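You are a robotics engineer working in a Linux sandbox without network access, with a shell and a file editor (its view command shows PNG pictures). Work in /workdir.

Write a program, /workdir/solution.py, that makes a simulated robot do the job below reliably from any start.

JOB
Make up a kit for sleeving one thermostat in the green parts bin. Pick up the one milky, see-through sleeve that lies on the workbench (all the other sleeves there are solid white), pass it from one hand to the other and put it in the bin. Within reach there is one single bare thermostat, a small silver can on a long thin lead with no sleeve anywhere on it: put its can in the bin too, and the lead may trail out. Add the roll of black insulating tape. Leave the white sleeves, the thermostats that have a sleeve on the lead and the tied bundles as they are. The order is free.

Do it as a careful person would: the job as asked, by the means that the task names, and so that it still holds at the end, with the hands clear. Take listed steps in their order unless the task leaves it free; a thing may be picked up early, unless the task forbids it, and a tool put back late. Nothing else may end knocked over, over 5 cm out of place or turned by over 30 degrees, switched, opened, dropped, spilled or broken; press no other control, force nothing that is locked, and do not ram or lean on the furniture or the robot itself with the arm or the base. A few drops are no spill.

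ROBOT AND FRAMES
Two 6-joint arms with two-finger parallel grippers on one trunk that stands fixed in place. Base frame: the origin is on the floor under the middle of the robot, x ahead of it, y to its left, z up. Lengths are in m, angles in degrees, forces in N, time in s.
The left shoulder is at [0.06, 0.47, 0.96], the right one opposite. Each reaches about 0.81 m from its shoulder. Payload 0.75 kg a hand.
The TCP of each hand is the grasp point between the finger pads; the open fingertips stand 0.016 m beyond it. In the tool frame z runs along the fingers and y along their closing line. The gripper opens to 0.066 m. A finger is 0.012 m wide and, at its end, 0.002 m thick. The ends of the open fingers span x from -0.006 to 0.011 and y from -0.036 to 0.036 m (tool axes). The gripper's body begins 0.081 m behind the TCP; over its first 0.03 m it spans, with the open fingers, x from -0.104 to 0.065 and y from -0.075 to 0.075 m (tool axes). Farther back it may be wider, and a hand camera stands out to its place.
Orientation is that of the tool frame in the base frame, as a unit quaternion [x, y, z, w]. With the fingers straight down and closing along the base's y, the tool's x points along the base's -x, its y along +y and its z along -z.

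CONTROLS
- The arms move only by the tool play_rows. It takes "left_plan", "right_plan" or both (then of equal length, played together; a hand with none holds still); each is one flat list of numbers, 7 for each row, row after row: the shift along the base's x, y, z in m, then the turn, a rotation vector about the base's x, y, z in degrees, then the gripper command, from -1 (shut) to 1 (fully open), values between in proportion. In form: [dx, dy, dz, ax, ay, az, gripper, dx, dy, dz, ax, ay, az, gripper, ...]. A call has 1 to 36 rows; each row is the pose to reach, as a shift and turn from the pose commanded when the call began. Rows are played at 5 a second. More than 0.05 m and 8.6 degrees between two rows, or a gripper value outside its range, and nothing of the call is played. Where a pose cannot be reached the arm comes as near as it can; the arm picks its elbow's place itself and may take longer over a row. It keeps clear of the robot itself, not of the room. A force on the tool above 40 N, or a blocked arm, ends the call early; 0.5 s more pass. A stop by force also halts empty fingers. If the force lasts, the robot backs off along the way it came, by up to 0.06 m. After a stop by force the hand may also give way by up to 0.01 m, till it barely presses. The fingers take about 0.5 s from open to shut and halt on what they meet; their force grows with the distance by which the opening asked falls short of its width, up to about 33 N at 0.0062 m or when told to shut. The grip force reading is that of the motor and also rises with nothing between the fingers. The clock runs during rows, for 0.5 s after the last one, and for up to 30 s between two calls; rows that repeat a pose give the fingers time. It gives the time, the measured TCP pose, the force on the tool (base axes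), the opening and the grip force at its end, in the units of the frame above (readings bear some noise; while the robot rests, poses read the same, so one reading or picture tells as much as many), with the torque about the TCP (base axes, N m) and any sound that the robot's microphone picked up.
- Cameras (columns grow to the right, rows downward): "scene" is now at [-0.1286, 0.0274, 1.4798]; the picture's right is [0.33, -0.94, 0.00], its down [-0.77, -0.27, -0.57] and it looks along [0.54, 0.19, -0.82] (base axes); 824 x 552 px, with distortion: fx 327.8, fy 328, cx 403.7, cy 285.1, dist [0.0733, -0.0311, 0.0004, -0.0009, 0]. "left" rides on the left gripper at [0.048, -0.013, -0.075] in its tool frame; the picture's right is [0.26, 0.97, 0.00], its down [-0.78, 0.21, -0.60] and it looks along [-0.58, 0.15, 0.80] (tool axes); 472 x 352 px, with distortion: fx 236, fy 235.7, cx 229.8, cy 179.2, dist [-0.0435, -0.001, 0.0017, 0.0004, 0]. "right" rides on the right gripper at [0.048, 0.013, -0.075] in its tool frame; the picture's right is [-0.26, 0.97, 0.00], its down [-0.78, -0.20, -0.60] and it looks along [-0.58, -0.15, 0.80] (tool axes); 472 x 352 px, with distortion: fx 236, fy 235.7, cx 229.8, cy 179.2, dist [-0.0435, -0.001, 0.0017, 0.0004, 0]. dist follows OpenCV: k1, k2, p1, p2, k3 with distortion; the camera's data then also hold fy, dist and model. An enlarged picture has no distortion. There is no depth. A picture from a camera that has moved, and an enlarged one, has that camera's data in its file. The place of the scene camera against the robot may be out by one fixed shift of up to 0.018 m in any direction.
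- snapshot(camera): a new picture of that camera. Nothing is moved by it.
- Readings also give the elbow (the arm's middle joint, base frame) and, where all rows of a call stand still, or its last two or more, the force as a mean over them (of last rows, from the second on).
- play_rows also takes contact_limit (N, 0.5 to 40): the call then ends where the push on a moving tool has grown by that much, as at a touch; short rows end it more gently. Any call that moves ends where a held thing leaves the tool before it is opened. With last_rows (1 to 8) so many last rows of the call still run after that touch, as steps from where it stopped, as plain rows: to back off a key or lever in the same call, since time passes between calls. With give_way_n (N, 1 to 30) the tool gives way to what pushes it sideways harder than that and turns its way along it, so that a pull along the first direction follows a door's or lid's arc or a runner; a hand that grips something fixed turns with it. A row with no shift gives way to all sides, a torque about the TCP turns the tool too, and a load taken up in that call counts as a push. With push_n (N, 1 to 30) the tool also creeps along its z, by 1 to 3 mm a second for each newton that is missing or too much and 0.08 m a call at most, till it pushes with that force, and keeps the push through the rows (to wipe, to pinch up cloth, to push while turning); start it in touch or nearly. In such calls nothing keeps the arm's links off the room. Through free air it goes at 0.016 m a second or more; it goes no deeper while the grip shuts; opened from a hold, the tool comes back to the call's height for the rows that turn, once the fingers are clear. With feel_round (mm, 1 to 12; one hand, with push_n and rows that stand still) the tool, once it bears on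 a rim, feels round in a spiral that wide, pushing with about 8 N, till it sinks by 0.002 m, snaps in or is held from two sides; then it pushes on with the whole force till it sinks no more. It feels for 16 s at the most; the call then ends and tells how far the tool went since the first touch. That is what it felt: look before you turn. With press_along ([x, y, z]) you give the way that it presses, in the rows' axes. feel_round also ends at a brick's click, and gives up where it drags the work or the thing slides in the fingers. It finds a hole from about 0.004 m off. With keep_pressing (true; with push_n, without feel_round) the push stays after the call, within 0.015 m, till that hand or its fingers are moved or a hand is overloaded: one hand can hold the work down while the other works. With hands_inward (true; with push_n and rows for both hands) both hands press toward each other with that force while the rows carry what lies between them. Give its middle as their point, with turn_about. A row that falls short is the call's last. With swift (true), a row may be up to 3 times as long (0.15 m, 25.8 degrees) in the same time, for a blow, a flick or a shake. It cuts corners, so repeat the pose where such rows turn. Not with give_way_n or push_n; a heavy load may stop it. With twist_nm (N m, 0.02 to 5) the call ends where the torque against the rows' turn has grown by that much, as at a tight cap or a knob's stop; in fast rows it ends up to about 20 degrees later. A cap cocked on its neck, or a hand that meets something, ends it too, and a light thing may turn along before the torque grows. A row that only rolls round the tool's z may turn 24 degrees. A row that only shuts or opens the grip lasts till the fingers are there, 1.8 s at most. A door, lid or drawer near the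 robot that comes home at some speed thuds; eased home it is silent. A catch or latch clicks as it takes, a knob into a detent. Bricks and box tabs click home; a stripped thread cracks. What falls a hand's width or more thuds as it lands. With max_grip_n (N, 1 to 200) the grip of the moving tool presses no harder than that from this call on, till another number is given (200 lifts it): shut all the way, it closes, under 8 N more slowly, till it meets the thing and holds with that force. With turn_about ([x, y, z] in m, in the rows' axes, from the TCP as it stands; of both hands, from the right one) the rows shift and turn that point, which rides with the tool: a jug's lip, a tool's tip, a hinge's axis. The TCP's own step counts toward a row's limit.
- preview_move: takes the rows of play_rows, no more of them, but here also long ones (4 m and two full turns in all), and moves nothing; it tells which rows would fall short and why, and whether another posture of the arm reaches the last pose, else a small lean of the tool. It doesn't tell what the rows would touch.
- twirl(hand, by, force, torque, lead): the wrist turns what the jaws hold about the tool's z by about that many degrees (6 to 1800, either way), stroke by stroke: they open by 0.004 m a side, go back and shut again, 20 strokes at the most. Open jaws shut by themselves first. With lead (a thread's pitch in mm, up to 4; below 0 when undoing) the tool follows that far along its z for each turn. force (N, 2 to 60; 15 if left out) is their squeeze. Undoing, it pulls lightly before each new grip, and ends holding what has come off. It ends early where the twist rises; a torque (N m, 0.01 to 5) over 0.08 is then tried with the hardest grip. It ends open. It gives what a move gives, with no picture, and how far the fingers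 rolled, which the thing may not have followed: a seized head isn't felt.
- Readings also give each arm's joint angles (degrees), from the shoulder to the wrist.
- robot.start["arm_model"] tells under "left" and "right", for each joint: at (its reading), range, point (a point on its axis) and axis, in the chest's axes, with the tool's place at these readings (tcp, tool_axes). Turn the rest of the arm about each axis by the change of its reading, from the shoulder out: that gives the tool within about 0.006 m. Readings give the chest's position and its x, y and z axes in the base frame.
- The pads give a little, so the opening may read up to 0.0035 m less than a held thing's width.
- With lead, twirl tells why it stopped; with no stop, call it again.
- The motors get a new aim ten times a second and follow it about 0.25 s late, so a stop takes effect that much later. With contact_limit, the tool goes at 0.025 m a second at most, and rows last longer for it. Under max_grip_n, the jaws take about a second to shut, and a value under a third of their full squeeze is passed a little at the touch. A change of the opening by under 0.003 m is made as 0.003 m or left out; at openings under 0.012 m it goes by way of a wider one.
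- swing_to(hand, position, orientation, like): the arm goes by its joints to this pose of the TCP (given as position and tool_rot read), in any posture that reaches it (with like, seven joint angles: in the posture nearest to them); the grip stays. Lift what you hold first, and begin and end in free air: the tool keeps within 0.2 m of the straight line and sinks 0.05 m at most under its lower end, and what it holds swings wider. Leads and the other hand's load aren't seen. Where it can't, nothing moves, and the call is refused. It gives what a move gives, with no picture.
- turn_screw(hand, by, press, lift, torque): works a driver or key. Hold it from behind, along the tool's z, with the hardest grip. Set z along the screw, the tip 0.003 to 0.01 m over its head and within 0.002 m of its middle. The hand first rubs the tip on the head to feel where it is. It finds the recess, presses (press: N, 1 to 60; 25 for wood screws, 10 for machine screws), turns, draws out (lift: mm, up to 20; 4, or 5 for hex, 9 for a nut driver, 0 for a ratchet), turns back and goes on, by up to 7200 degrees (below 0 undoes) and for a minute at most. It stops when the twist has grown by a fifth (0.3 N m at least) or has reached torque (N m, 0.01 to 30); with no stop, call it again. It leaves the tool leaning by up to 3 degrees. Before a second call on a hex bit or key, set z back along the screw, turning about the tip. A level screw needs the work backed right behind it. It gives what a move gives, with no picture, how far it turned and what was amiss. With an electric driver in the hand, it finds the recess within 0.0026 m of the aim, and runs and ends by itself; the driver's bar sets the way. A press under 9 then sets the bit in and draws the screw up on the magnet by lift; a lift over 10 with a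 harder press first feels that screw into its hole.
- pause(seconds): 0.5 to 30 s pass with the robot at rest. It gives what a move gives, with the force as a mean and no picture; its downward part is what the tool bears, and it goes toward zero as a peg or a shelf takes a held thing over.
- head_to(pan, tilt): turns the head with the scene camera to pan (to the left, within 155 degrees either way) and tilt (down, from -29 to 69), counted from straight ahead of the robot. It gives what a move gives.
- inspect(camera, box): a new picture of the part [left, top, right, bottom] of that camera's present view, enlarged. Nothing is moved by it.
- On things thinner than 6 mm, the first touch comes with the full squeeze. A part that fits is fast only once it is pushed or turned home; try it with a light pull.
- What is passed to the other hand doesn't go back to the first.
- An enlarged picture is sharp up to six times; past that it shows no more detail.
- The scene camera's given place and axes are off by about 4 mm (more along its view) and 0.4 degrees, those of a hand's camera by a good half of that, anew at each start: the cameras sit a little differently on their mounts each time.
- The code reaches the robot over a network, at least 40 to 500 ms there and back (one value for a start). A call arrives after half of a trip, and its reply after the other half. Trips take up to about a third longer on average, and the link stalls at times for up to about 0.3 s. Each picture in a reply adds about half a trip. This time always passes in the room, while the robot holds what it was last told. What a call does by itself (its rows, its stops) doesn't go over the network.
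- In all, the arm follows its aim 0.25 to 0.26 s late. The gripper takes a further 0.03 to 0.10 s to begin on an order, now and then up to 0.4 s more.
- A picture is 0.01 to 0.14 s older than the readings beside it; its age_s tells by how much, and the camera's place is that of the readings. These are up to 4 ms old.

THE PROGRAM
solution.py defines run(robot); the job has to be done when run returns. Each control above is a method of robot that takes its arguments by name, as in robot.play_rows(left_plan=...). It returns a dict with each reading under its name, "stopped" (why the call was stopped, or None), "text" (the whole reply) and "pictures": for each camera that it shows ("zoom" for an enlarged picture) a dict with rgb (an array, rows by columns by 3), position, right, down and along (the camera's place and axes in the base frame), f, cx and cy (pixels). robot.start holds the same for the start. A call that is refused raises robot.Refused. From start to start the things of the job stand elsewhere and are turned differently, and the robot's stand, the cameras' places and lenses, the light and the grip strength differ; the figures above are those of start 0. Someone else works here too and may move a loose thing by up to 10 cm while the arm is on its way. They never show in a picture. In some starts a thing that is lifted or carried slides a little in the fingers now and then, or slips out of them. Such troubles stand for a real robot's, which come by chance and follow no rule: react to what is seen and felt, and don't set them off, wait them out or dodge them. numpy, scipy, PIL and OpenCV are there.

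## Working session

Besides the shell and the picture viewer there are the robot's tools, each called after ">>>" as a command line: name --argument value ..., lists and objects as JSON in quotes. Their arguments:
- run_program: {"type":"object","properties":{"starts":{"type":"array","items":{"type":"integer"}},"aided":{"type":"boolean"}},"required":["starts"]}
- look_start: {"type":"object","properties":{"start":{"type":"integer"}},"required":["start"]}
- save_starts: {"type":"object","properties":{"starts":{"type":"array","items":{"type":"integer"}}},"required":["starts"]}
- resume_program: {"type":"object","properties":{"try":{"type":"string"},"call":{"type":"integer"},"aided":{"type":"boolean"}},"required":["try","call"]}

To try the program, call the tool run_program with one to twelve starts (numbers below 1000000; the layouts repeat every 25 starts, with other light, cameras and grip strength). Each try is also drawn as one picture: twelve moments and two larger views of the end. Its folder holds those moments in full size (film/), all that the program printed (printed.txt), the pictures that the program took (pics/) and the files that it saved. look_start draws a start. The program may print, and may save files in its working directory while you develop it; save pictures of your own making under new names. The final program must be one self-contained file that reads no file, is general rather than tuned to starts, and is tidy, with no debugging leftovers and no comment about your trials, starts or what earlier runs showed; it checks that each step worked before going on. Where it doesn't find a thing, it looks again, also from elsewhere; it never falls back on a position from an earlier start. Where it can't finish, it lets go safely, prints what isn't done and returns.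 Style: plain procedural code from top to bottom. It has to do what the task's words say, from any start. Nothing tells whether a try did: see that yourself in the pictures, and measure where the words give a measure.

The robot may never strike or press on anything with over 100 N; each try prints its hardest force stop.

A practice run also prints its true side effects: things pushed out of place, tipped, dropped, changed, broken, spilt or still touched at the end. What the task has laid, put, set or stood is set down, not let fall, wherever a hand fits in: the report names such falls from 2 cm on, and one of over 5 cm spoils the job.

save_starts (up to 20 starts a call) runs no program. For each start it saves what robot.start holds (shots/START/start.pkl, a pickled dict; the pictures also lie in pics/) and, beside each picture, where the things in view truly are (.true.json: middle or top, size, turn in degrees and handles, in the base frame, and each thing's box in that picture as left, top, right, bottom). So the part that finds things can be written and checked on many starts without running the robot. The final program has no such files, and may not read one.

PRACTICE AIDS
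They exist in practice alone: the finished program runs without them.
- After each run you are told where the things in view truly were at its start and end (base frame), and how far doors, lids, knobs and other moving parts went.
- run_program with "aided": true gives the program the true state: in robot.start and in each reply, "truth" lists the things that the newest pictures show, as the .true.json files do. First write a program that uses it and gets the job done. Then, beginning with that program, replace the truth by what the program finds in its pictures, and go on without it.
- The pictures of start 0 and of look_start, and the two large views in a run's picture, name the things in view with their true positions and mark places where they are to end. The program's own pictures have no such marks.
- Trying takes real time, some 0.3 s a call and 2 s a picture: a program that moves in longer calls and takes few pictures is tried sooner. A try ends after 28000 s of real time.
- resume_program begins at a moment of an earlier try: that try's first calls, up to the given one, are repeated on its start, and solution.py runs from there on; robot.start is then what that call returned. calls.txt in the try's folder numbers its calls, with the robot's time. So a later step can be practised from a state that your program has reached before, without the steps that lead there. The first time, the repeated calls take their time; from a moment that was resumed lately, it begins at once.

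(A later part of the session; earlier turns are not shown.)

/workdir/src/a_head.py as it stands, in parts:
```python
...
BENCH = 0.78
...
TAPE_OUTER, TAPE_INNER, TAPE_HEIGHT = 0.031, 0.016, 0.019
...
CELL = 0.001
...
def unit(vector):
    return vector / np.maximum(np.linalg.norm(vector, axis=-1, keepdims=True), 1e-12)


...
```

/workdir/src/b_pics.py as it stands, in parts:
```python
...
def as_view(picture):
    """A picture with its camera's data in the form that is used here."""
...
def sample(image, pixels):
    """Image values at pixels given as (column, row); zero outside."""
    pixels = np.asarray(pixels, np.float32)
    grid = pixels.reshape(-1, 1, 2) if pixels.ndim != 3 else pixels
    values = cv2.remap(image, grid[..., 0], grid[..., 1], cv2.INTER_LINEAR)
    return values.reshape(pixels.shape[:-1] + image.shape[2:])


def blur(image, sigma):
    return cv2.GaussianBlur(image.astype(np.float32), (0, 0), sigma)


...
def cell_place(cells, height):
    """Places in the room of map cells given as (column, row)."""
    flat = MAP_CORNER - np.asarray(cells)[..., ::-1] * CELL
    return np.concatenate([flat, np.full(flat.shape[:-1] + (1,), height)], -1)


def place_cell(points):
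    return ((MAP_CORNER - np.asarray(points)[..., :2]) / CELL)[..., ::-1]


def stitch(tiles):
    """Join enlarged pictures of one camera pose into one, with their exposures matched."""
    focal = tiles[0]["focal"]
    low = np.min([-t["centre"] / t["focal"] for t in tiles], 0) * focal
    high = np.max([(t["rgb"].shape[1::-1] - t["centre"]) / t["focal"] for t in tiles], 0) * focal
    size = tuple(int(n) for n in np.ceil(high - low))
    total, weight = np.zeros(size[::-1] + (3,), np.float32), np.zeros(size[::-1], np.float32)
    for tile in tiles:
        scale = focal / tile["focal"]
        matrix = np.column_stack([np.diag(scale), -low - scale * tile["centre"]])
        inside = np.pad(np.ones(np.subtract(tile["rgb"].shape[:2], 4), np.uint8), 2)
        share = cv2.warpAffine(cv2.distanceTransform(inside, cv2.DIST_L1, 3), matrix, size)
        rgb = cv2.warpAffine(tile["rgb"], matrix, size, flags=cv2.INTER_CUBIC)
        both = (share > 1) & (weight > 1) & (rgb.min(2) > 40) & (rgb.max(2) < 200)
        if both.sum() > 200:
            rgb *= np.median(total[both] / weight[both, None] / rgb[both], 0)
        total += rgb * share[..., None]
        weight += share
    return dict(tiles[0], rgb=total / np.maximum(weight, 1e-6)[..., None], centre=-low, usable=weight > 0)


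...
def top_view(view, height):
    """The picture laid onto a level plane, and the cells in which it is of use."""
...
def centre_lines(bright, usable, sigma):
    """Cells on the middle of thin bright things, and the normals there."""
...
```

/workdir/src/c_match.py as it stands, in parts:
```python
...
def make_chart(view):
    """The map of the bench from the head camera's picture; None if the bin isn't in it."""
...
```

View /workdir/view/a.png

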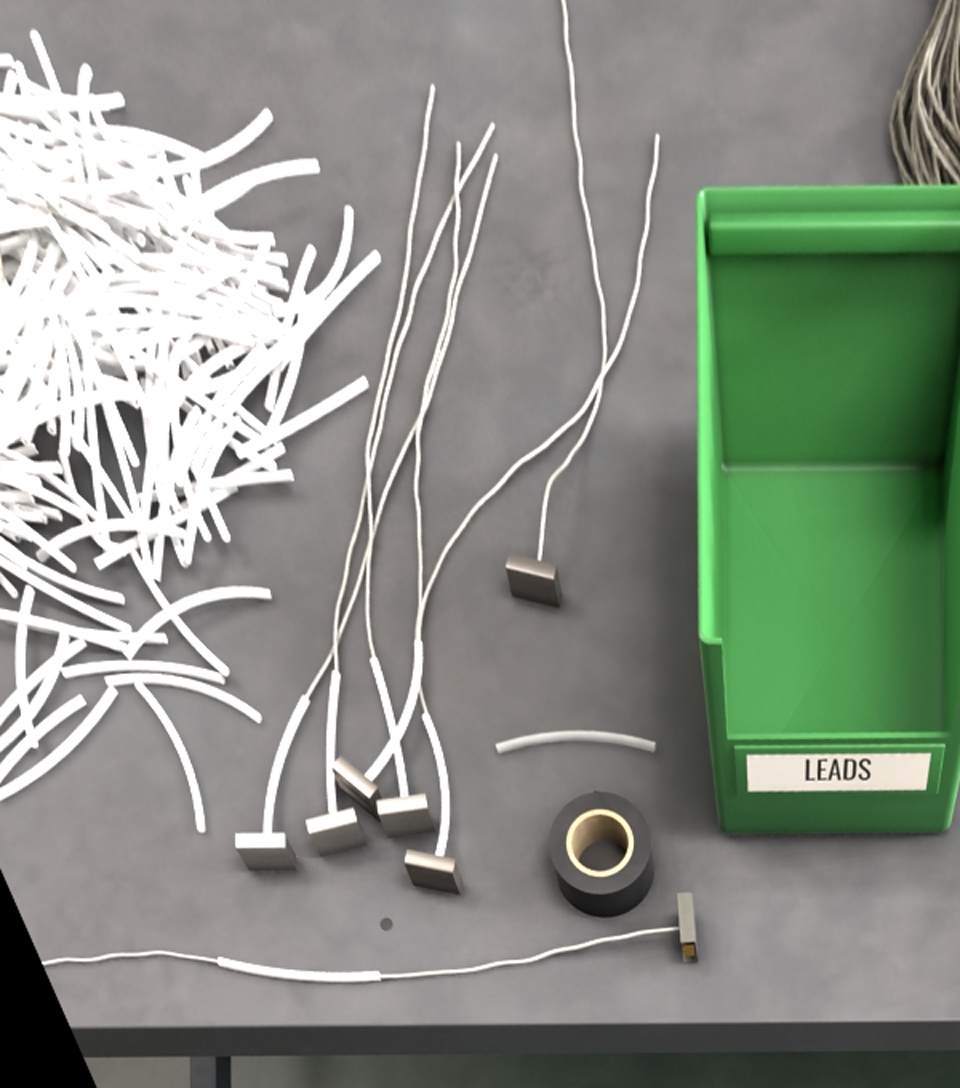

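View /workdir/view/b.png

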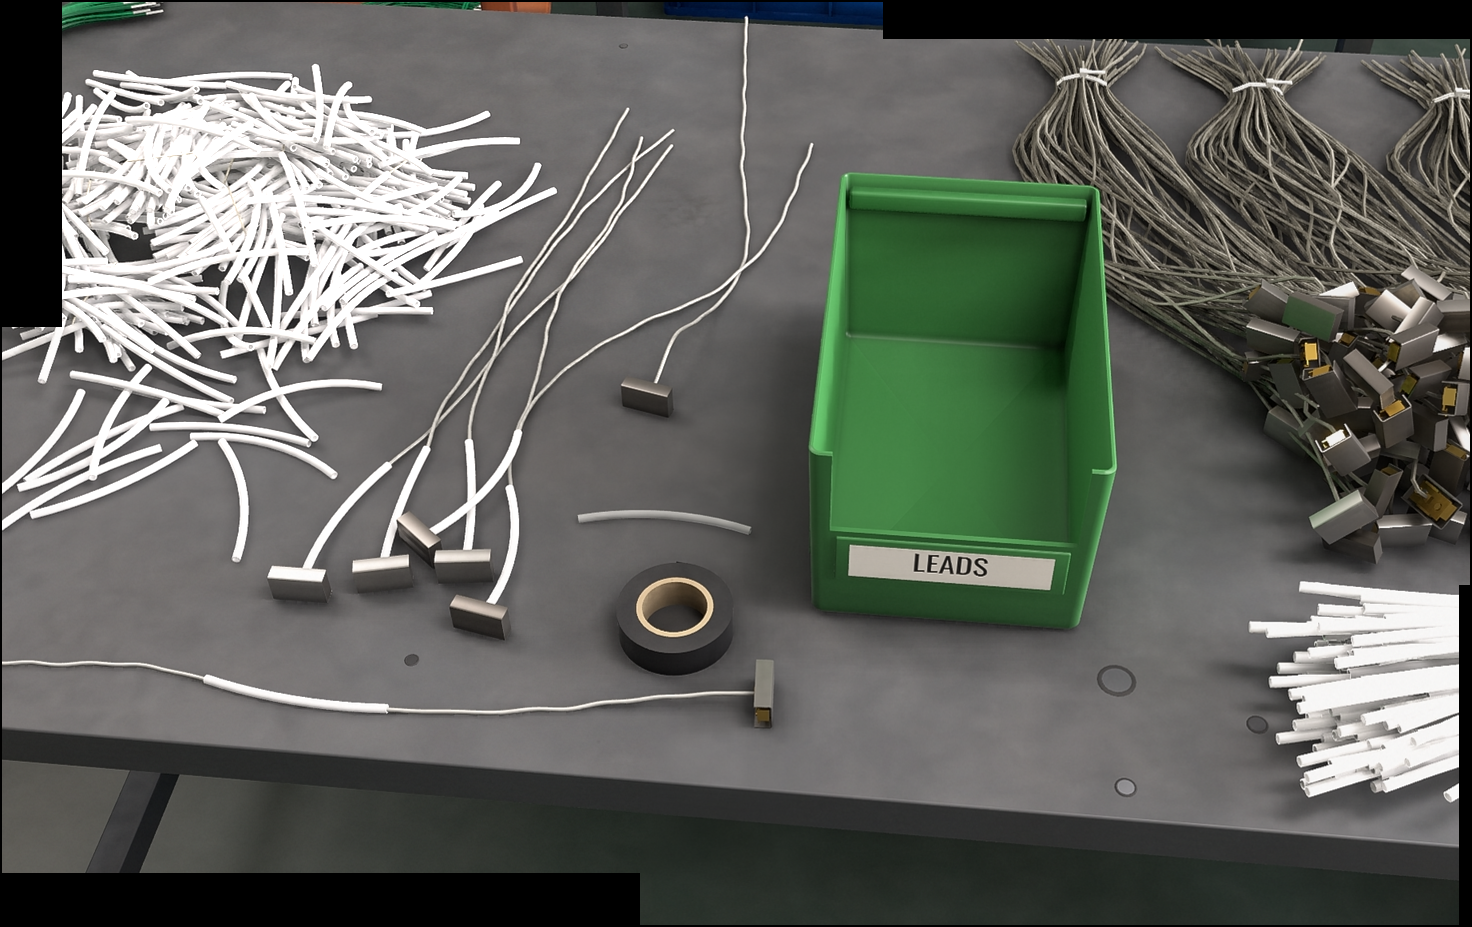

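```bash
cd /workdir; cat > src/d_find.py <<'E'


# ---------------------------------------------------------------- finding the things

def circle(count):
    angles = np.linspace(0, 2 * np.pi, count, endpoint=False)
    return np.column_stack([np.cos(angles), np.sin(angles)])


def find_tape(view, floor=BENCH):
    """The middle of the roll's top, told by its tan core in a black ring; None if it isn't seen."""
    rgb, usable = top_view(view, floor + TAPE_HEIGHT)
    shade = np.log(rgb.mean(2) + 8)
    warmth = np.log((rgb[..., 0] + 8) / (rgb[..., 2] + 8))
    radius = np.hypot(*np.mgrid[-32:33, -32:33]) * CELL
    core = (np.abs(radius - TAPE_CORE + 0.0015) < 0.0015).astype(np.float32)
    roll = (np.abs(radius - TAPE_CORE - 0.006) < 0.004).astype(np.float32)
    kernel = core / core.sum() - roll / roll.sum()
    score = np.minimum(cv2.filter2D(shade, -1, kernel), 3 * cv2.filter2D(warmth, -1, kernel))
    spokes, steps = circle(48), np.arange(13, 25.1, 0.5)
    for _ in range(4):
        middle = np.array(np.unravel_index(np.argmax(score), score.shape)[::-1], float)
        cv2.circle(score, tuple(int(n) for n in middle), 15, 0, -1)
        cells = middle + steps[:, None] * spokes[:, None]
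        profile = sample(blur(rgb.mean(2), 0.6), cells)
        fall = np.maximum(profile[:, :-2] - profile[:, 2:], 0) ** 4 + 1e-6
        edge = middle + (fall @ steps[1:-1] / fall.sum(1))[:, None] * spokes
        good = ((sample(usable.astype(np.float32), cells).min(1) > 0.99)
                & (profile.max(1) > 1.5 * profile[:, -4:].mean(1)))
        if good.sum() < 24:
            continue
        fit = least_squares(lambda x: np.linalg.norm(edge[good] - x[:2], axis=1) - x[2],
                            [*middle, TAPE_CORE / CELL], loss="cauchy", f_scale=0.5)
        if np.sum(np.abs(fit.fun) < 1) >= 24 and abs(fit.x[2] * CELL - TAPE_CORE) < 0.0025:
            return cell_place(fit.x[:2], floor + TAPE_HEIGHT)
    return None


def cross_section(bright, cells, normals):
    """Peak brightness, width (m) and the brightness on the brighter flank of lines at these cells."""
    profile = sample(bright, cells[:, None] + np.arange(-6, 6.1, 0.5)[:, None] * normals[:, None])
    peak = profile[:, 10:15].max(1)
    above = profile > peak[:, None] / 2
    halves = np.cumprod(above[:, 12:], 1).sum(1) + np.cumprod(above[:, 11::-1], 1).sum(1)
    return peak, halves * CELL / 2, np.maximum(profile[:, 0], profile[:, -1])
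E
sed -i 's/^TAPE_OUTER, TAPE_INNER, TAPE_HEIGHT = .*/TAPE_OUTER, TAPE_CORE, TAPE_INNER, TAPE_HEIGHT = 0.031, 0.019, 0.016, 0.019/' src/a_head.py
cat > dev/load.py <<'E'
import glob,pickle,time,json,sys,os
for f in sorted(glob.glob('/workdir/src/[a-y]_*.py')): exec(compile(open(f).read(),f,'exec'))
np.set_printoptions(precision=1,suppress=True,linewidth=200)
E
cat > dev/t5.py <<'E'
exec(open('dev/load.py').read())
for f in sorted(glob.glob('runs/00[67]*/log.pkl')):
    D=pickle.load(open(f,'rb'))
    ch=make_chart(stitch([as_view(p) for p in D['tiles']]))
    off=ch['bin'][0]-D['b']-[.58,-.02,.78]
    n=f.split('start')[1].split('/')[0]
    T={t['name']:t for t in json.load(open(glob.glob(f'shots/{n}/pics/*scene*.true.json')[0]))['things']}
    t=time.time();p=find_tape(ch['view'])
    print(f[5:16],'tape',(p-off-T['insulating tape']['centre'])*1000,'%.2f'%(time.time()-t))
    c,nn=centre_lines(ch['bright'],ch['usable'],1.8)
    pk,w,fl=cross_section(ch['bright'],c,nn)
    P=cell_place(c,.78)-off-D['b']
    for name,m in (('milky',(abs(P[:,0]-.526)<.015)&(abs(P[:,1]-.14)<.04)),('lead',(abs(P[:,0]-.8)<.1)&(abs(P[:,1]-.14)<.04)),('half lead',(abs(P[:,0]-.385)<.02)&(abs(P[:,1]-.2)<.05)),('white',(abs(P[:,0]-.385)<.02)&(abs(P[:,1]-.313)<.04)),('bundle',(abs(P[:,0]-.8)<.1)&(abs(P[:,1]+.2)<.06))):
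        if m.sum(): print('   ',name,m.sum(),np.percentile(pk[m]*100,[5,50,95]),np.percentile(w[m]*1000,[5,50,95]),np.percentile(fl[m]*100,[5,50,95]))
E
python3 dev/t5.py
```

```text
006_start0/ tape [-2.4  0.8 10. ] 0.20
    milky 78 [78.  83.  89.7] [3.5 3.5 4.5] [-1.7  0.6  2.3]
    lead 307 [ 87.4  98.6 116.7] [1.5 2.5 2.5] [-3.9  0.7 74. ]
    half lead 95 [65.5 74.1 90.9] [1.5 1.5 2. ] [-0.9  1.   2.7]
    white 80 [88.  91.4 95.6] [4.5 4.5 4.5] [-2.2 -0.1  3. ]
    bundle 1603 [ 29.1  65.1 114.6] [1.5 2.5 5.5] [-36.7  11.1  75.1]
007_start10 tape [-2.8  0.7 10. ] 0.17
    milky 66 [66.6 73.5 82.4] [3.5 4.  4.5] [-0.8  0.3  2.3]
    lead 317 [ 85.2  99.9 118.6] [1.5 2.5 2.5] [-4.1  0.7 81.4]
    half lead 93 [68.6 77.1 95.2] [1.5 1.5 2.5] [-0.4  1.   3.1]
    white 80 [ 95.7  97.7 101.9] [4.5 4.5 5. ] [-1.9 -0.4  2. ]
    bundle 1536 [ 30.   63.4 114.6] [2.  2.5 5.5] [-36.2  11.   67.6]
007_start11 tape [-2.8  0.9 10. ] 0.15
    milky 81 [78.9 82.  87.4] [3.5 4.5 4.5] [-1.9  0.1  2.3]
    lead 302 [76.6 87.2 98.1] [1.5 2.5 2.5] [-2.6  0.7 69.5]
    half lead 90 [75.9 82.3 92.4] [1.5 1.5 2. ] [-1.   0.3  2.3]
    white 80 [103.7 105.1 106. ] [4.5 4.5 5. ] [-0.9  1.   2.1]
    bundle 1492 [ 28.1  57.7 105.4] [2.  2.5 5.5] [-33.8  10.6  64.8]
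007_start14 tape [-1.4  1.5 10. ] 0.17
    milky 81 [ 88.3  91.9 106.7] [4.5 4.5 5. ] [-2.3  0.8  2.3]
    lead 311 [ 92.  113.1 133. ] [1.5 2.5 2.5] [-8.1  1.  88. ]
    half lead 95 [75.7 84.1 94.7] [1.5 1.5 2.5] [-1.2  0.6  3. ]
    white 79 [110.6 112.  113.5] [4.5 4.5 4.5] [-0.7  0.8  2.3]
    bundle 1572 [ 30.9  63.4 117.1] [1.5 2.5 5.5] [-37.   11.2  67.5]
007_start15 tape [-3.4 -0.1 10. ] 0.17
    milky 80 [ 84.9  90.1 103.8] [4.5 4.5 4.5] [-2.4  0.1  1.6]
    lead 310 [ 93.7 112.6 130.4] [1.5 2.5 2.5] [-6.2  0.5 91.4]
    half lead 97 [74.  83.5 98.4] [1.5 2.  2.5] [-0.2  1.   2.8]
    white 80 [108.9 110.3 112.8] [4.5 4.5 5. ] [-1.4  0.4  2.2]
    bundle 1546 [ 31.2  64.7 123.1] [2.  2.5 5.5] [-35.7  16.   75.6]
007_start3/ tape [-2.3  0.7 10. ] 0.16
    milky 79 [71.8 75.  80.7] [3.5 4.  4.5] [-1.8  0.4  2.4]
    lead 290 [71.1 81.9 91. ] [2.  2.5 2.8] [-4.2  0.7 66.2]
    half lead 94 [52.7 59.5 66.4] [1.5 2.  2.5] [-0.6  0.5  1.9]
    white 81 [67.5 68.9 70.5] [4.5 5.  5.5] [-0.6  0.8  2. ]
    bundle 1514 [ 25.2  52.  102.7] [2. 3. 6.] [-33.9  10.3  55.6]
007_start4/ tape [-3.1  0.4 10. ] 0.16
    milky 79 [72.8 77.6 86.8] [3.5 3.5 3.5] [-0.7  0.9  2.9]
    lead 319 [ 85.5  96.9 114.5] [1.5 2.  2.5] [-3.9  1.1 71.1]
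    half lead 89 [67.8 77.6 96.1] [1.5 1.5 1.5] [-0.5  1.2  2.9]
    white 78 [ 99.2 105.4 112. ] [3.5 4.  4.5] [-2.8 -0.4  3.3]
    bundle 1628 [ 30.5  64.5 116.6] [1.5 2.5 5. ] [-35.5  15.   72.7]
```

```bash
cd /workdir; cat > dev/t5.py <<'E'
exec(open('dev/load.py').read())
ims=[]
for f in sorted(glob.glob('runs/00[67]*/log.pkl')):
    D=pickle.load(open(f,'rb'))
    ch=make_chart(stitch([as_view(p) for p in D['tiles']]))
    off=ch['bin'][0]-D['b']-[.58,-.02,.78]
    n=f.split('start')[1].split('/')[0]
    T={t['name']:t for t in json.load(open(glob.glob(f'shots/{n}/pics/*scene*.true.json')[0]))['things']}
    c,nn=centre_lines(ch['bright'],ch['usable'],1.8)
    rgb,_=top_view(ch['view'],BENCH+.0015)
    pk,w,fl=cross_section(ch['bright'],c,nn)
    g=sample(rgb,c)
    P=cell_place(c,.78)-off-D['b']
    print(f[5:16],T['milky sleeve']['centre']-D['b'],end=' ')
    for name,m in (('milky',(abs(P[:,0]-.526)<.015)&(abs(P[:,1]-.14)<.04)),('white',(abs(P[:,0]-.385)<.02)&(abs(P[:,1]-.313)<.04)),('pile',(w>.0035)&(P[:,1]>.24)&(fl<.2))):
        if m.sum(): print('   ',name,m.sum(),np.percentile(g[m].mean(1),[5,50,95]),end='')
        if name=='milky': print((P[m].max(0)*1000)[0],end='')
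    print()
    k=place_cell(np.array([.5,.22,0])+off+D['b']).astype(int)
    ims.append(rgb[k[1]-60:k[1]+60,k[0]-200:k[0]+150,::-1])
    h,r,pic=D['hand'][4]
    ims.append(cv2.resize(pic['rgb'][...,::-1],(160,120)))
cv2.imwrite('view/a.png',cv2.resize(np.vstack([np.hstack(ims[i:i+2]) for i in range(0,len(ims),2)]).clip(0,255).astype('u1'),None,fx=1.5,fy=1.5,interpolation=cv2.INTER_CUBIC))
E
sed -i "s/np.set_printoptions(precision=1/np.set_printoptions(precision=3/" dev/load.py; python3 dev/t5.py
```

```text
006_start0/ [0.524 0.14  0.782]     milky 78 [166.343 194.023 203.072]527.9930261745134    white 80 [253.616 254.794 255.202]    pile 3011 [231.607 277.941 309.501]
007_start10 [0.514 0.139 0.782]     milky 66 [157.6   180.151 193.982]518.7042327618644    white 80 [254.36  254.771 255.023]    pile 2538 [229.128 270.849 300.269]
007_start11 [0.524 0.14  0.782]     milky 81 [153.531 183.624 195.772]527.0642096111502    white 80 [254.324 254.842 255.223]    pile 4281 [223.635 278.648 304.195]
007_start14 [0.524 0.14  0.782]     milky 81 [143.643 163.16  172.701]528.4284029305794    white 79 [251.301 252.783 254.082]    pile 3459 [205.292 268.332 315.648]
007_start15 [0.524 0.14  0.782]     milky 80 [152.573 169.031 181.751]526.0822125410604    white 80 [250.477 251.341 252.386]    pile 2752 [218.164 269.383 314.485]
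007_start3/ [0.524 0.14  0.782]     milky 79 [183.665 211.774 231.901]527.446051442943    white 81 [253.709 254.147 254.598]    pile 3316 [253.35  311.992 331.711]
007_start4/ [0.524 0.14  0.782]     milky 79 [144.395 164.481 174.792]526.6799858460895    white 78 [236.684 238.158 239.369]    pile 3084 [195.323 247.492 272.182]
```

View /workdir/view/a.png

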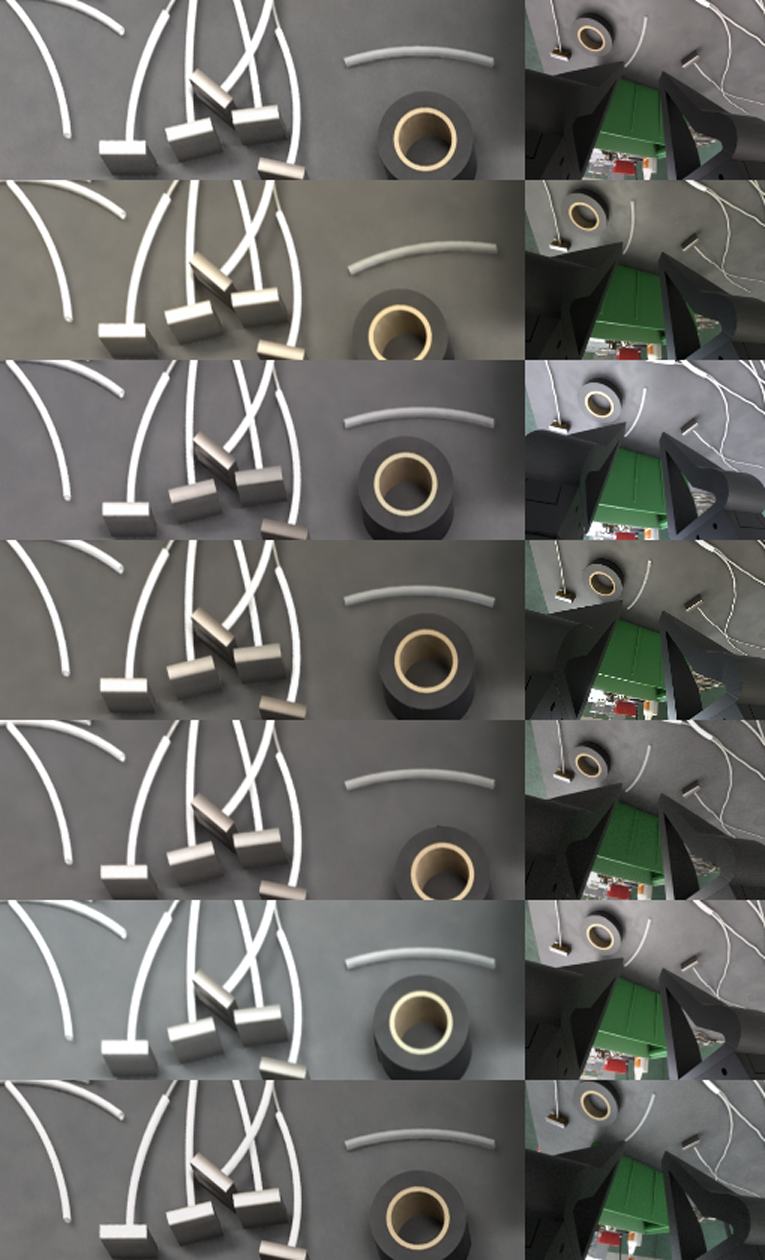

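```bash
cd /workdir; python3 - <<'E'
s=open('src/d_find.py').read()
s=s[:s.index('def cross_section')]
s+='''def cross_section(bright, cells, normals):
    """Peak brightness and width (m) of the lines at these cells, and whether bare bench flanks them."""
    profile = sample(bright, cells[:, None] + np.arange(-6, 6.1, 0.25)[:, None] * normals[:, None])
    peak = profile[:, 20:29].max(1)
    above = profile > peak[:, None] / 2
    count = np.cumprod(above[:, 24:], 1).sum(1) + np.cumprod(above[:, 23::-1], 1).sum(1)
    return peak, count * CELL / 4, np.abs(profile[:, [0, -1]]).max(1) < 0.25 * np.maximum(peak, 0.6)


def find_sleeve(chart):
    """Points along the milky sleeve: as broad as the white ones, but dimmer. None if it isn't seen."""
    cells, normals = chart["cells"], chart["normals"]
    peak, width, free = cross_section(chart["bright"], cells, normals)
    broad = free & (peak > 0.3) & (width > 0.0031) & (width < 0.007)
    shade = sample(top_view(chart["view"], BENCH + SLEEVE_RADIUS)[0].mean(2), cells)
    if broad.sum() < 50:
        return None
    milky = broad & (shade < 0.76 * np.percentile(shade[broad], 60))
    if milky.sum() < 40:
        return None
    cells, normals = np.vstack([cells[milky]] * 2), np.vstack([normals[milky], -normals[milky]])
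    along = np.linspace(-1, 1, 41)[:, None]
    tangents = normals[:, ::-1] * [1, -1]
    arcs = cells[:, None] + (along * SLEEVE_LENGTH / 2 * tangents[:, None]
                             + along ** 2 * SLEEVE_BOW * normals[:, None]) / CELL
    gaps = cKDTree(cells).query(arcs)[0]
    best = np.argmax(np.exp(-gaps ** 2 / 8).sum(1))
    if np.mean(gaps[best] < 2.5) < 0.55:
        return None
    local = (cells - cells[best]) @ np.column_stack([tangents[best], normals[best]]) * CELL
    local = local[cKDTree(arcs[best]).query(cells)[0] < 4]
    lengthwise = along * SLEEVE_LENGTH / 2
    sideways = np.polyval(np.polyfit(local[:, 0], local[:, 1], 2), lengthwise)
    return cell_place(cells[best] + (lengthwise * tangents[best] + sideways * normals[best]) / CELL,
                      BENCH + SLEEVE_RADIUS)


def follow(bright, tree, normals, start, heading):
    """The line cells met on the way from a start, going straight through crossings."""
    cells, path = tree.data, [start]
    while len(path) < 250:
        near = np.array(tree.query_ball_point(cells[path[-1]], 25))
        offsets = cells[near] - cells[path[-1]]
        ahead, aside = offsets @ heading, np.abs(offsets @ [heading[1], -heading[0]])
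        askew = np.abs(normals[near] @ heading)
        between = sample(bright, cells[path[-1]] + np.linspace(0, 1, 12)[:, None] * offsets[:, None])
        fits = (ahead > 2) & (aside < 1.2 + 0.3 * ahead) & (askew < 0.55) & (np.sort(between)[:, 2] > 0.15)
        if not fits.any():
            break
        path.append(near[np.argmin(np.where(fits, ahead + 3 * aside + 10 * askew, np.inf))])
        tangent = normals[path[-1], ::-1] * [1, -1]
        heading = unit(heading + 0.7 * tangent * np.sign(tangent @ heading))
    return np.array(path)


def resample(points, step):
    """Points at even steps along a path."""
    way = np.concatenate([[0], np.cumsum(np.linalg.norm(np.diff(points, axis=0), axis=1))])
    return np.column_stack([np.interp(np.arange(0, way[-1] + 1e-9, step), way, column) for column in points.T])


def find_thermostat(chart):
    """Points at every mm along the bare thermostat's lead, from its can on. None if it isn't seen."""
    bright = chart["bright"]
    cells, normals = centre_lines(bright, chart["usable"], 1.2)
    if len(cells) == 0:
        return None
    peak, width, free = cross_section(bright, cells, normals)
    thin = free & (peak > 0.3) & (width < 0.0031)
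    sleeved = free & (width > 0.0036)
    tree = cKDTree(cells)
    smooth = blur(bright, 0.8)
    marked = ((np.hypot(*np.gradient(smooth)) > 0.04) | (np.abs(smooth) > 0.15)).astype(np.float32)
    block = np.array([[ahead, aside] for ahead in range(8, 20, 2) for aside in (-10, -8, -6, 6, 8, 10)], float)
    best, best_score, visited = None, 0.0, np.zeros(len(cells), bool)
    for seed in np.flatnonzero(thin):
        if visited[seed]:
            continue
        tangent = normals[seed, ::-1] * [1, -1]
        chain = np.concatenate([follow(bright, tree, normals, seed, -tangent)[::-1],
                                follow(bright, tree, normals, seed, tangent)[1:]])
        visited[np.concatenate(tree.query_ball_point(cells[chain], 2.5)).astype(int)] = True
        for ends in (chain[thin[chain]], chain[thin[chain]][::-1]):
            if len(ends) < 8 or np.linalg.norm(cells[ends[0]] - cells[ends[4]]) > 30:
                continue
            outward = unit(cells[ends[0]] - cells[ends[4]])
            can = sample(marked, cells[ends[0]] + block @ [outward, [outward[1], -outward[0]]]).mean()
            around = sample(marked, cells[ends[0]] + 12 * outward + 30 * circle(40)).mean()
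            if can < 0.45 or around > 0.5:
                continue
            path = follow(bright, tree, normals, ends[0], -outward)
            lead = resample(cells[path], 1.0)
            covered = np.convolve(sleeved[path], np.ones(10)).max() >= 8
            score = len(lead) * thin[path].mean()
            print(cell_place(cells[ends[0]], 0), 'can %.2f around %.2f' % (can, around), len(lead), covered, '%.2f' % thin[path].mean())  # DEV
            if not covered and len(lead) > 120 and thin[path].mean() > 0.5 and score > best_score:
                best, best_score = lead, score
    return None if best is None else cell_place(best, BENCH + 0.0015)
'''
open('src/d_find.py','w').write(s)
s=open('src/b_pics.py').read()
s=s.replace('''        total += rgb * share[..., None]''','''        total += rgb * share[..., None]''')
s=s.replace('''        rgb = cv2.warpAffine(tile["rgb"], matrix, size, flags=cv2.INTER_CUBIC)
''','''        glare = np.clip(tile["rgb"].min(2, keepdims=True) - 245, 0, 10) / 10
        rgb = cv2.warpAffine(tile["rgb"] * (1 + 0.2 * glare), matrix, size, flags=cv2.INTER_CUBIC)
''')
open('src/b_pics.py','w').write(s)
E
cat > dev/t5.py <<'E'
exec(open('dev/load.py').read())
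ims=[]
for f in sorted(glob.glob('runs/00[67]*/log.pkl')):
    D=pickle.load(open(f,'rb'))
    ch=make_chart(stitch([as_view(p) for p in D['tiles']]))
    off=ch['bin'][0]-D['b']-[.58,-.02,.78]
    t=time.time();s=find_sleeve(ch);t1=time.time();l=find_thermostat(ch)
    print(f[5:16],None if s is None else (s[[0,20,40]]-off-D['b']).ravel(),None if l is None else (l[0]-off-D['b'],len(l)),'%.1f %.1f'%(t1-t,time.time()-t1))
    rgb,_=top_view(ch['view'],BENCH+.0015);im=rgb[...,::-1].clip(0,255).astype('u1').copy()
    for P,c in((s,(0,255,0)),(l,(0,0,255))):
        if P is not None:
            for u in place_cell(P): cv2.circle(im,tuple(u.round().astype(int)),0,c)
    ims.append(im[:650,250:560])
cv2.imwrite('view/a.png',np.hstack(ims[:6]))
E
python3 dev/t5.py
```

```text
[ 0.988 -0.216  0.   ] can 0.50 around 0.39 243 False 0.11
[ 0.973 -0.203  0.   ] can 0.98 around 0.47 199 False 0.11
[ 0.973 -0.203  0.   ] can 0.98 around 0.47 199 False 0.11
[0.893 0.202 0.   ] can 0.46 around 0.16 412 True 0.61
[0.893 0.202 0.   ] can 0.46 around 0.16 412 True 0.61
[0.636 0.177 0.   ] can 1.00 around 0.05 285 False 0.88
[0.893 0.202 0.   ] can 0.46 around 0.16 412 True 0.61
[0.567 0.304 0.   ] can 0.47 around 0.38 367 False 0.64
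[0.567 0.304 0.   ] can 0.55 around 0.38 367 False 0.64
[0.893 0.202 0.   ] can 0.46 around 0.16 412 True 0.61
[0.402 0.098 0.   ] can 0.98 around 0.07 369 True 0.71
006_start0/ [0.52  0.191 0.782 0.528 0.141 0.782 0.52  0.092 0.782] (array([0.638, 0.164, 0.781]), 285) 0.1 0.9
[0.56  0.343 0.   ] can 0.47 around 0.38 373 False 0.66
[0.56  0.343 0.   ] can 0.47 around 0.38 373 False 0.66
[0.56  0.343 0.   ] can 0.47 around 0.38 373 False 0.66
[0.56  0.343 0.   ] can 0.47 around 0.38 373 False 0.66
[0.56  0.343 0.   ] can 0.47 around 0.38 373 False 0.66
[ 0.977 -0.182  0.   ] can 0.99 around 0.48 262 False 0.12
[ 0.977 -0.182  0.   ] can 0.99 around 0.48 262 False 0.12
[0.56  0.343 0.   ] can 0.47 around 0.38 373 False 0.66
[0.883 0.241 0.   ] can 0.49 around 0.17 432 True 0.53
[0.629 0.217 0.   ] can 1.00 around 0.06 282 False 0.88
[0.883 0.241 0.   ] can 0.49 around 0.17 432 True 0.53
[0.56  0.343 0.   ] can 0.47 around 0.38 373 False 0.66
[0.468 0.202 0.   ] can 1.00 around 0.34 1 False 1.00
[0.469 0.206 0.   ] can 1.00 around 0.47 1 False 1.00
[0.395 0.143 0.   ] can 0.88 around 0.05 324 True 0.64
007_start10 [0.504 0.184 0.782 0.518 0.136 0.782 0.515 0.086 0.782] (array([0.637, 0.164, 0.781]), 282) 0.1 0.9
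[ 0.982 -0.307  0.   ] can 0.88 around 0.35 198 False 0.13
[ 0.979 -0.305  0.   ] can 0.99 around 0.44 194 False 0.11
[0.903 0.1   0.   ] can 0.45 around 0.14 422 True 0.65
[ 0.979 -0.305  0.   ] can 0.99 around 0.44 194 False 0.11
[ 0.982 -0.307  0.   ] can 0.88 around 0.35 198 False 0.13
[0.649 0.072 0.   ] can 1.00 around 0.03 279 False 0.91
[0.508 0.059 0.   ] can 0.73 around 0.45 643 False 0.14
[0.491 0.041 0.   ] can 0.50 around 0.29 659 False 0.14
[ 0.415 -0.006  0.   ] can 0.97 around 0.07 457 True 0.73
007_start11 [0.519 0.19  0.782 0.527 0.141 0.782 0.519 0.091 0.782] (array([0.638, 0.162, 0.781]), 279) 0.1 0.6
[0.887 0.129 0.   ] can 0.45 around 0.16 408 True 0.54
[0.886 0.128 0.   ] can 0.50 around 0.13 407 True 0.54
[0.886 0.128 0.   ] can 0.50 around 0.13 407 True 0.54
[0.633 0.102 0.   ] can 1.00 around 0.03 281 False 0.89
[0.886 0.128 0.   ] can 0.50 around 0.13 407 True 0.54
[0.564 0.231 0.   ] can 0.57 around 0.37 374 False 0.67
[0.483 0.059 0.   ] can 1.00 around 0.45 1 False 1.00
[0.399 0.025 0.   ] can 0.77 around 0.06 444 True 0.74
007_start14 [0.52  0.193 0.782 0.528 0.144 0.782 0.521 0.094 0.782] (array([0.571, 0.292, 0.781]), 374) 0.1 0.7
[ 0.988 -0.214  0.   ] can 0.61 around 0.38 204 False 0.14
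[ 0.974 -0.141  0.   ] can 0.61 around 0.45 188 False 0.17
[ 0.949 -0.349  0.   ] can 0.50 around 0.17 32 False 0.85
[ 0.987 -0.213  0.   ] can 0.67 around 0.38 202 False 0.15
[ 0.987 -0.213  0.   ] can 0.67 around 0.38 202 False 0.15
[ 0.987 -0.213  0.   ] can 0.67 around 0.38 202 False 0.15
[ 0.974 -0.141  0.   ] can 0.61 around 0.45 188 False 0.17
[ 0.987 -0.213  0.   ] can 0.67 around 0.38 202 False 0.15
[0.903 0.19  0.   ] can 0.49 around 0.15 406 True 0.57
[0.903 0.19  0.   ] can 0.49 around 0.15 406 True 0.57
[0.651 0.163 0.   ] can 1.00 around 0.05 281 False 0.90
[0.903 0.19  0.   ] can 0.49 around 0.15 406 True 0.57
[0.595 0.291 0.   ] can 0.68 around 0.38 360 False 0.67
[0.595 0.291 0.   ] can 0.60 around 0.38 360 False 0.67
[0.903 0.19  0.   ] can 0.49 around 0.15 406 True 0.57
[0.493 0.125 0.   ] can 1.00 around 0.31 1 False 1.00
[0.42  0.083 0.   ] can 0.99 around 0.04 392 True 0.71
007_start15 [0.517 0.191 0.782 0.526 0.141 0.782 0.518 0.092 0.782] (array([0.635, 0.163, 0.781]), 281) 0.1 0.8
[0.638 0.271 0.   ] can 0.60 around 0.34 360 False 0.74
[0.638 0.271 0.   ] can 0.60 around 0.34 360 False 0.74
[0.946 0.167 0.   ] can 0.49 around 0.15 406 True 0.53
[0.695 0.143 0.   ] can 1.00 around 0.03 279 False 0.87
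[0.638 0.271 0.   ] can 0.60 around 0.34 360 False 0.74
[0.946 0.167 0.   ] can 0.49 around 0.15 406 True 0.53
[0.638 0.271 0.   ] can 0.65 around 0.33 360 False 0.74
[0.946 0.167 0.   ] can 0.49 around 0.15 406 True 0.53
007_start3/ [0.519 0.191 0.782 0.528 0.142 0.782 0.52  0.092 0.782] (array([0.582, 0.291, 0.781]), 360) 0.1 0.5
[ 0.946 -0.347  0.   ] can 0.45 around 0.15 72 False 0.44
[0.888 0.197 0.   ] can 0.50 around 0.19 406 True 0.60
[0.636 0.17  0.   ] can 1.00 around 0.09 279 False 0.89
[0.888 0.197 0.   ] can 0.50 around 0.19 406 True 0.60
[0.888 0.197 0.   ] can 0.50 around 0.19 406 True 0.60
[0.486 0.141 0.   ] can 0.46 around 0.28 658 False 0.20
[0.403 0.091 0.   ] can 0.88 around 0.05 380 True 0.69
007_start4/ None (array([0.637, 0.164, 0.781]), 279) 0.1 0.7
```

View /workdir/view/a.png

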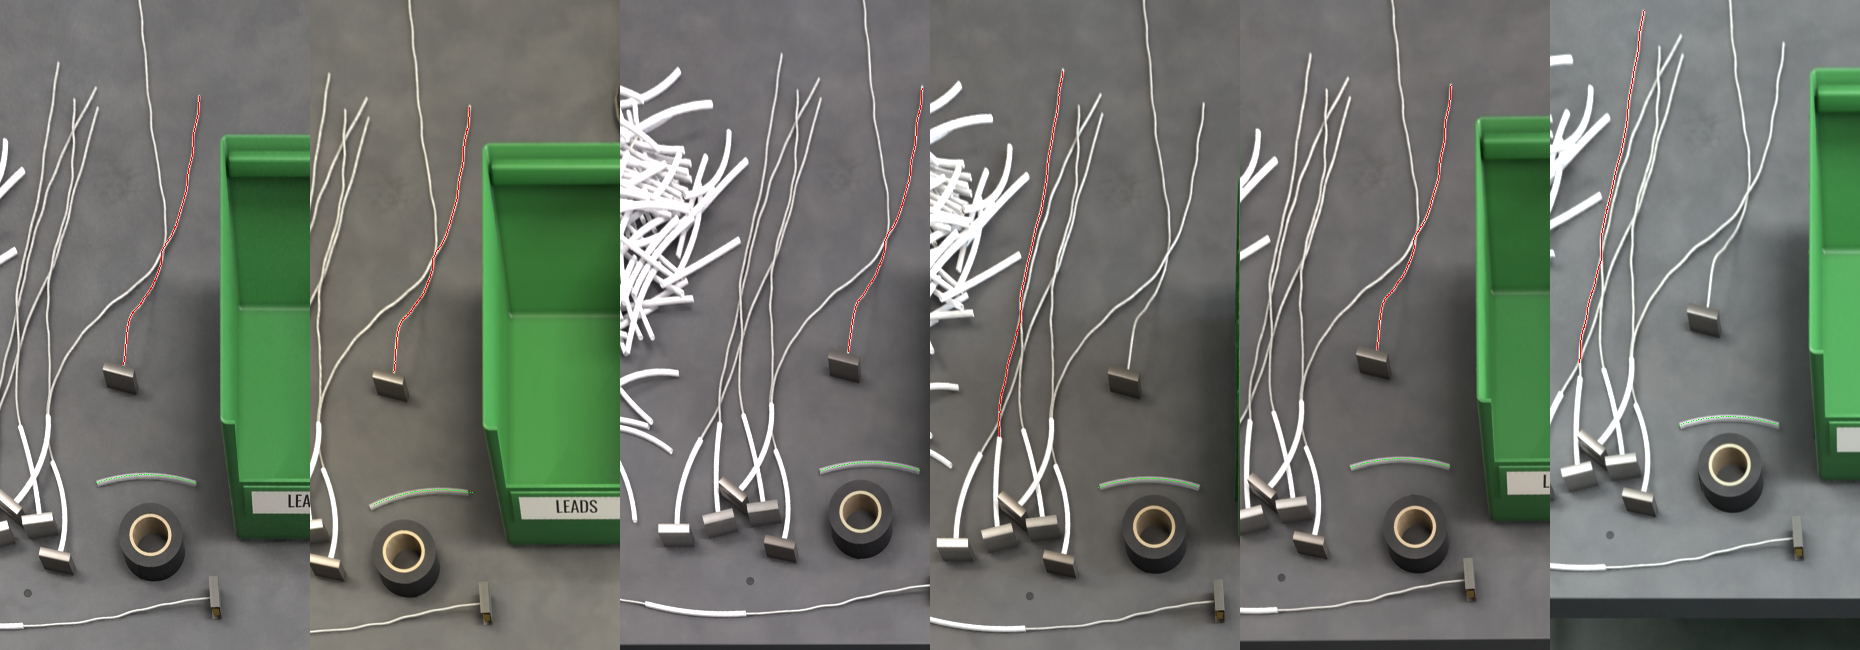

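```bash
cd /workdir; python3 - <<'E'
s=open('src/d_find.py').read()
s=s.replace("above = profile > peak[:, None] / 2","above = profile > 0.4 * peak[:, None]")
s=s.replace("(width > 0.0031) & (width < 0.007)","(width > 0.0033) & (width < 0.007)")
s=s.replace("thin = free & (peak > 0.3) & (width < 0.0031)","thin = free & (peak > 0.3) & (width < 0.0034)")
s=s.replace("sleeved = free & (width > 0.0036)","sleeved = free & (width > 0.0038)")
s=s.replace("if can < 0.45 or around > 0.5:","if can < 0.72 or around > 0.45:")
s=s.replace("score = len(lead) * thin[path].mean()","score = min(len(lead), 250) * thin[path].mean() * (can - around)")
open('src/d_find.py','w').write(s)
E
python3 dev/t5.py | grep -v "0.[01].$"
```

```text
[0.636 0.177 0.   ] can 1.00 around 0.05 285 False 0.88
[0.402 0.098 0.   ] can 0.98 around 0.07 369 True 0.71
006_start0/ [0.52  0.191 0.782 0.528 0.141 0.782 0.52  0.092 0.782] (array([0.638, 0.164, 0.781]), 285) 0.1 0.7
[0.629 0.217 0.   ] can 1.00 around 0.06 282 False 0.88
[0.468 0.203 0.   ] can 1.00 around 0.38 1 False 1.00
[0.395 0.143 0.   ] can 0.88 around 0.05 324 True 0.64
007_start10 [0.504 0.184 0.782 0.518 0.136 0.782 0.515 0.086 0.782] (array([0.637, 0.164, 0.781]), 282) 0.1 0.7
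[0.649 0.072 0.   ] can 1.00 around 0.03 279 False 0.91
[ 0.415 -0.006  0.   ] can 0.97 around 0.07 457 True 0.73
007_start11 [0.519 0.19  0.782 0.527 0.141 0.782 0.519 0.091 0.782] (array([0.638, 0.162, 0.781]), 279) 0.1 0.6
[0.633 0.102 0.   ] can 1.00 around 0.03 281 False 0.87
[0.399 0.025 0.   ] can 0.77 around 0.06 444 True 0.74
007_start14 [0.521 0.191 0.782 0.529 0.142 0.782 0.52  0.092 0.782] (array([0.64 , 0.163, 0.781]), 281) 0.1 0.6
[0.651 0.163 0.   ] can 1.00 around 0.05 281 False 0.88
[0.42  0.083 0.   ] can 0.99 around 0.04 392 True 0.71
007_start15 [0.517 0.191 0.782 0.526 0.141 0.782 0.518 0.092 0.782] (array([0.635, 0.163, 0.781]), 281) 0.1 0.7
[0.695 0.143 0.   ] can 1.00 around 0.03 279 False 0.86
007_start3/ [0.519 0.191 0.782 0.528 0.142 0.782 0.519 0.092 0.782] (array([0.639, 0.162, 0.781]), 279) 0.1 0.4
[0.636 0.17  0.   ] can 1.00 around 0.09 279 False 0.88
[0.403 0.091 0.   ] can 0.88 around 0.05 380 True 0.69
007_start4/ None (array([0.637, 0.164, 0.781]), 279) 0.1 0.6
```

```bash
cd /workdir; cat > dev/t6.py <<'E'
exec(open('dev/load.py').read())
for f in sorted(glob.glob('runs/00[67]*/log.pkl')):
    D=pickle.load(open(f,'rb'))
    chart=ch=make_chart(stitch([as_view(p) for p in D['tiles']]))
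    off=ch['bin'][0]-D['b']-[.58,-.02,.78]
    cells, normals = chart["cells"], chart["normals"]
    peak, width, free = cross_section(chart["bright"], cells, normals)
    broad = free & (peak > 0.3) & (width > 0.0033) & (width < 0.007)
    shade = sample(top_view(chart["view"], BENCH + .0015)[0].mean(2), cells)
    P=cell_place(cells,.78)-off-D['b']
    m=(abs(P[:,0]-.526)<.015)&(abs(P[:,1]-.14)<.04)
    print(f[5:16],m.sum(),free[m].mean(),np.percentile(width[m]*1000,[5,50,95]),np.percentile(shade[m],[5,50,95]),broad.sum(),np.percentile(shade[broad],[25,40,60,80]))
E
python3 dev/t6.py
```

```text
006_start0/ 78 0.48717948717948717 [4.    4.375 4.75 ] [166.344 194.024 203.073] 1298 [260.984 301.599 308.232 319.422]
007_start10 66 0.6212121212121212 [4.25 4.5  5.  ] [157.6   180.151 193.982] 1220 [216.254 297.685 303.226 309.643]
007_start11 81 1.0 [4.25 4.5  4.75] [153.532 183.625 195.772] 1637 [264.063 302.442 308.945 318.407]
007_start14 81 1.0 [4.75 5.   5.75] [143.644 163.162 172.703] 1480 [198.51  274.309 288.156 294.189]
007_start15 80 0.9375 [4.75 5.   5.5 ] [152.573 169.031 181.751] 1302 [200.517 275.817 284.522 289.235]
007_start3/ 79 0.759493670886076 [4.25 4.5  5.  ] [183.667 211.776 231.903] 1513 [245.953 298.275 330.962 345.104]
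007_start4/ 79 0.20253164556962025 [3.75 4.   4.25] [144.395 164.481 174.793] 1118 [230.068 239.178 243.389 250.32 ]
```

```bash
cd /workdir; python3 - <<'E'
s=open('src/d_find.py').read()
s=s.replace("np.abs(profile[:, [0, -1]]).max(1) < 0.25 * np.maximum(peak, 0.6)","profile[:, [0, -1]].max(1) < 0.25 * peak")
open('src/d_find.py','w').write(s)
E
python3 dev/t6.py;python3 dev/t5.py | grep -v "0.[01].$"
```

```text
006_start0/ 78 1.0 [4.    4.375 4.75 ] [166.344 194.024 203.073] 1613 [192.685 280.992 304.522 316.911]
007_start10 66 1.0 [4.25 4.5  5.  ] [157.6   180.151 193.982] 1620 [159.614 212.701 300.54  306.479]
007_start11 81 1.0 [4.25 4.5  4.75] [153.532 183.625 195.772] 1799 [220.445 299.173 307.939 316.84 ]
007_start14 81 1.0 [4.75 5.   5.75] [143.644 163.162 172.703] 1613 [181.829 264.344 286.656 293.694]
007_start15 80 1.0 [4.75 5.   5.5 ] [152.573 169.031 181.751] 1576 [163.689 211.084 281.858 288.19 ]
007_start3/ 79 1.0 [4.25 4.5  5.  ] [183.667 211.776 231.903] 1855 [215.698 277.343 322.502 342.501]
007_start4/ 79 1.0 [3.75 4.   4.25] [144.395 164.481 174.793] 1550 [175.476 237.437 240.664 247.423]
[ 0.979 -0.112  0.   ] can 1.00 around 0.43 235 False 0.33
[0.636 0.177 0.   ] can 1.00 around 0.05 285 False 0.89
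[0.455 0.134 0.   ] can 0.77 around 0.40 659 False 0.29
[0.402 0.095 0.   ] can 0.87 around 0.06 372 True 0.71
006_start0/ [0.52  0.192 0.782 0.528 0.142 0.782 0.52  0.093 0.782] (array([0.638, 0.164, 0.781]), 285) 0.1 0.9
[ 0.977 -0.328  0.   ] can 0.99 around 0.32 174 False 0.62
[ 0.971 -0.317  0.   ] can 1.00 around 0.38 183 False 0.66
[ 0.976 -0.328  0.   ] can 1.00 around 0.31 173 False 0.62
[ 0.976 -0.328  0.   ] can 1.00 around 0.31 173 False 0.62
[ 0.976 -0.328  0.   ] can 1.00 around 0.31 173 False 0.62
[ 0.976 -0.328  0.   ] can 1.00 around 0.31 173 False 0.62
[ 0.976 -0.328  0.   ] can 1.00 around 0.31 173 False 0.62
[ 0.976 -0.328  0.   ] can 1.00 around 0.31 173 False 0.62
[0.629 0.217 0.   ] can 1.00 around 0.06 282 False 0.88
007_start10 [0.502 0.188 0.782 0.517 0.14  0.782 0.516 0.09  0.782] (array([0.637, 0.164, 0.781]), 282) 0.1 1.0
[0.649 0.072 0.   ] can 1.00 around 0.03 279 False 0.91
007_start11 [0.519 0.19  0.782 0.527 0.141 0.782 0.519 0.091 0.782] (array([0.638, 0.162, 0.781]), 279) 0.1 0.7
[0.633 0.102 0.   ] can 1.00 around 0.03 281 False 0.87
[0.472 0.057 0.   ] can 1.00 around 0.44 1 False 1.00
007_start14 [0.521 0.191 0.782 0.529 0.142 0.782 0.52  0.092 0.782] (array([0.64 , 0.163, 0.781]), 281) 0.1 0.7
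[0.651 0.163 0.   ] can 1.00 around 0.05 281 False 0.88
[0.42 0.08 0.  ] can 0.80 around 0.04 395 True 0.72
007_start15 [0.517 0.191 0.782 0.526 0.141 0.782 0.518 0.092 0.782] (array([0.635, 0.163, 0.781]), 281) 0.1 0.8
[0.695 0.143 0.   ] can 1.00 around 0.03 279 False 0.87
007_start3/ [0.519 0.191 0.782 0.528 0.142 0.782 0.519 0.092 0.782] (array([0.639, 0.162, 0.781]), 279) 0.1 0.6
[ 0.984 -0.219  0.   ] can 0.74 around 0.41 283 False 0.30
[ 0.974 -0.257  0.   ] can 0.86 around 0.44 100 False 0.47
[0.636 0.17  0.   ] can 1.00 around 0.09 279 False 0.89
[0.404 0.087 0.   ] can 0.82 around 0.06 385 True 0.70
[0.324 0.405 0.   ] can 0.88 around 0.45 36 False 0.86
007_start4/ [0.518 0.19  0.782 0.527 0.141 0.782 0.519 0.091 0.782] (array([0.637, 0.164, 0.781]), 279) 0.1 0.9
```

```bash
cd /workdir; python3 - <<'E'
import pickle,scipy
print(scipy.__version__)
s=pickle.load(open('shots/0/start.pkl','rb'))
print(s.keys())
for h in ('left','right'):
    m=s['arm_model'][h]
    print(type(m), m.keys() if isinstance(m,dict) else '')
    for j in m['joints']: print(j)
E
head -20 runs/007_start3/calls.txt; ls runs/007_start3/pics | wc -l; ls runs/007_start3/pics | head -12
```

```text
1.16.1
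dict_keys(['stopped', 'text', 'clock', 'left_position', 'left_tool_rot', 'left_ft_force', 'left_torque', 'left_opening', 'left_grip_force', 'left_joint angles', 'left_elbow', 'right_position', 'right_tool_rot', 'right_ft_force', 'right_torque', 'right_opening', 'right_grip_force', 'right_joint angles', 'right_elbow', 'chest position', 'chest axes', 'head pan, tilt', 'pictures', 'arm_model'])
<class 'dict'> dict_keys(['at', 'range', 'point', 'axis', 'slides', 'tcp', 'tool_axes'])
1 5.2 s play_rows
2 6.5 s head_to
3 6.5 s snapshot
4 6.6 s inspect
5 6.7 s inspect
6 6.8 s inspect
7 6.9 s inspect
8 11.9 s play_rows
9 13.3 s play_rows
10 13.3 s snapshot
11 15.8 s play_rows
12 17.1 s play_rows
13 17.2 s snapshot
14 20.0 s play_rows
15 21.4 s play_rows
16 21.4 s snapshot
17 23.4 s play_rows
18 24.8 s play_rows
19 24.9 s snapshot
20 28.9 s play_rows
48
000_left.json
000_left.png
000_right.json
000_right.png
000_scene.json
000_scene.png
004_scene.json
004_scene.png
005_zoom.json
005_zoom.png
006_zoom.json
006_zoom.pngTraceback (most recent call last):
  File "<stdin>", line 8, in <module>
KeyError: 'joints'
```

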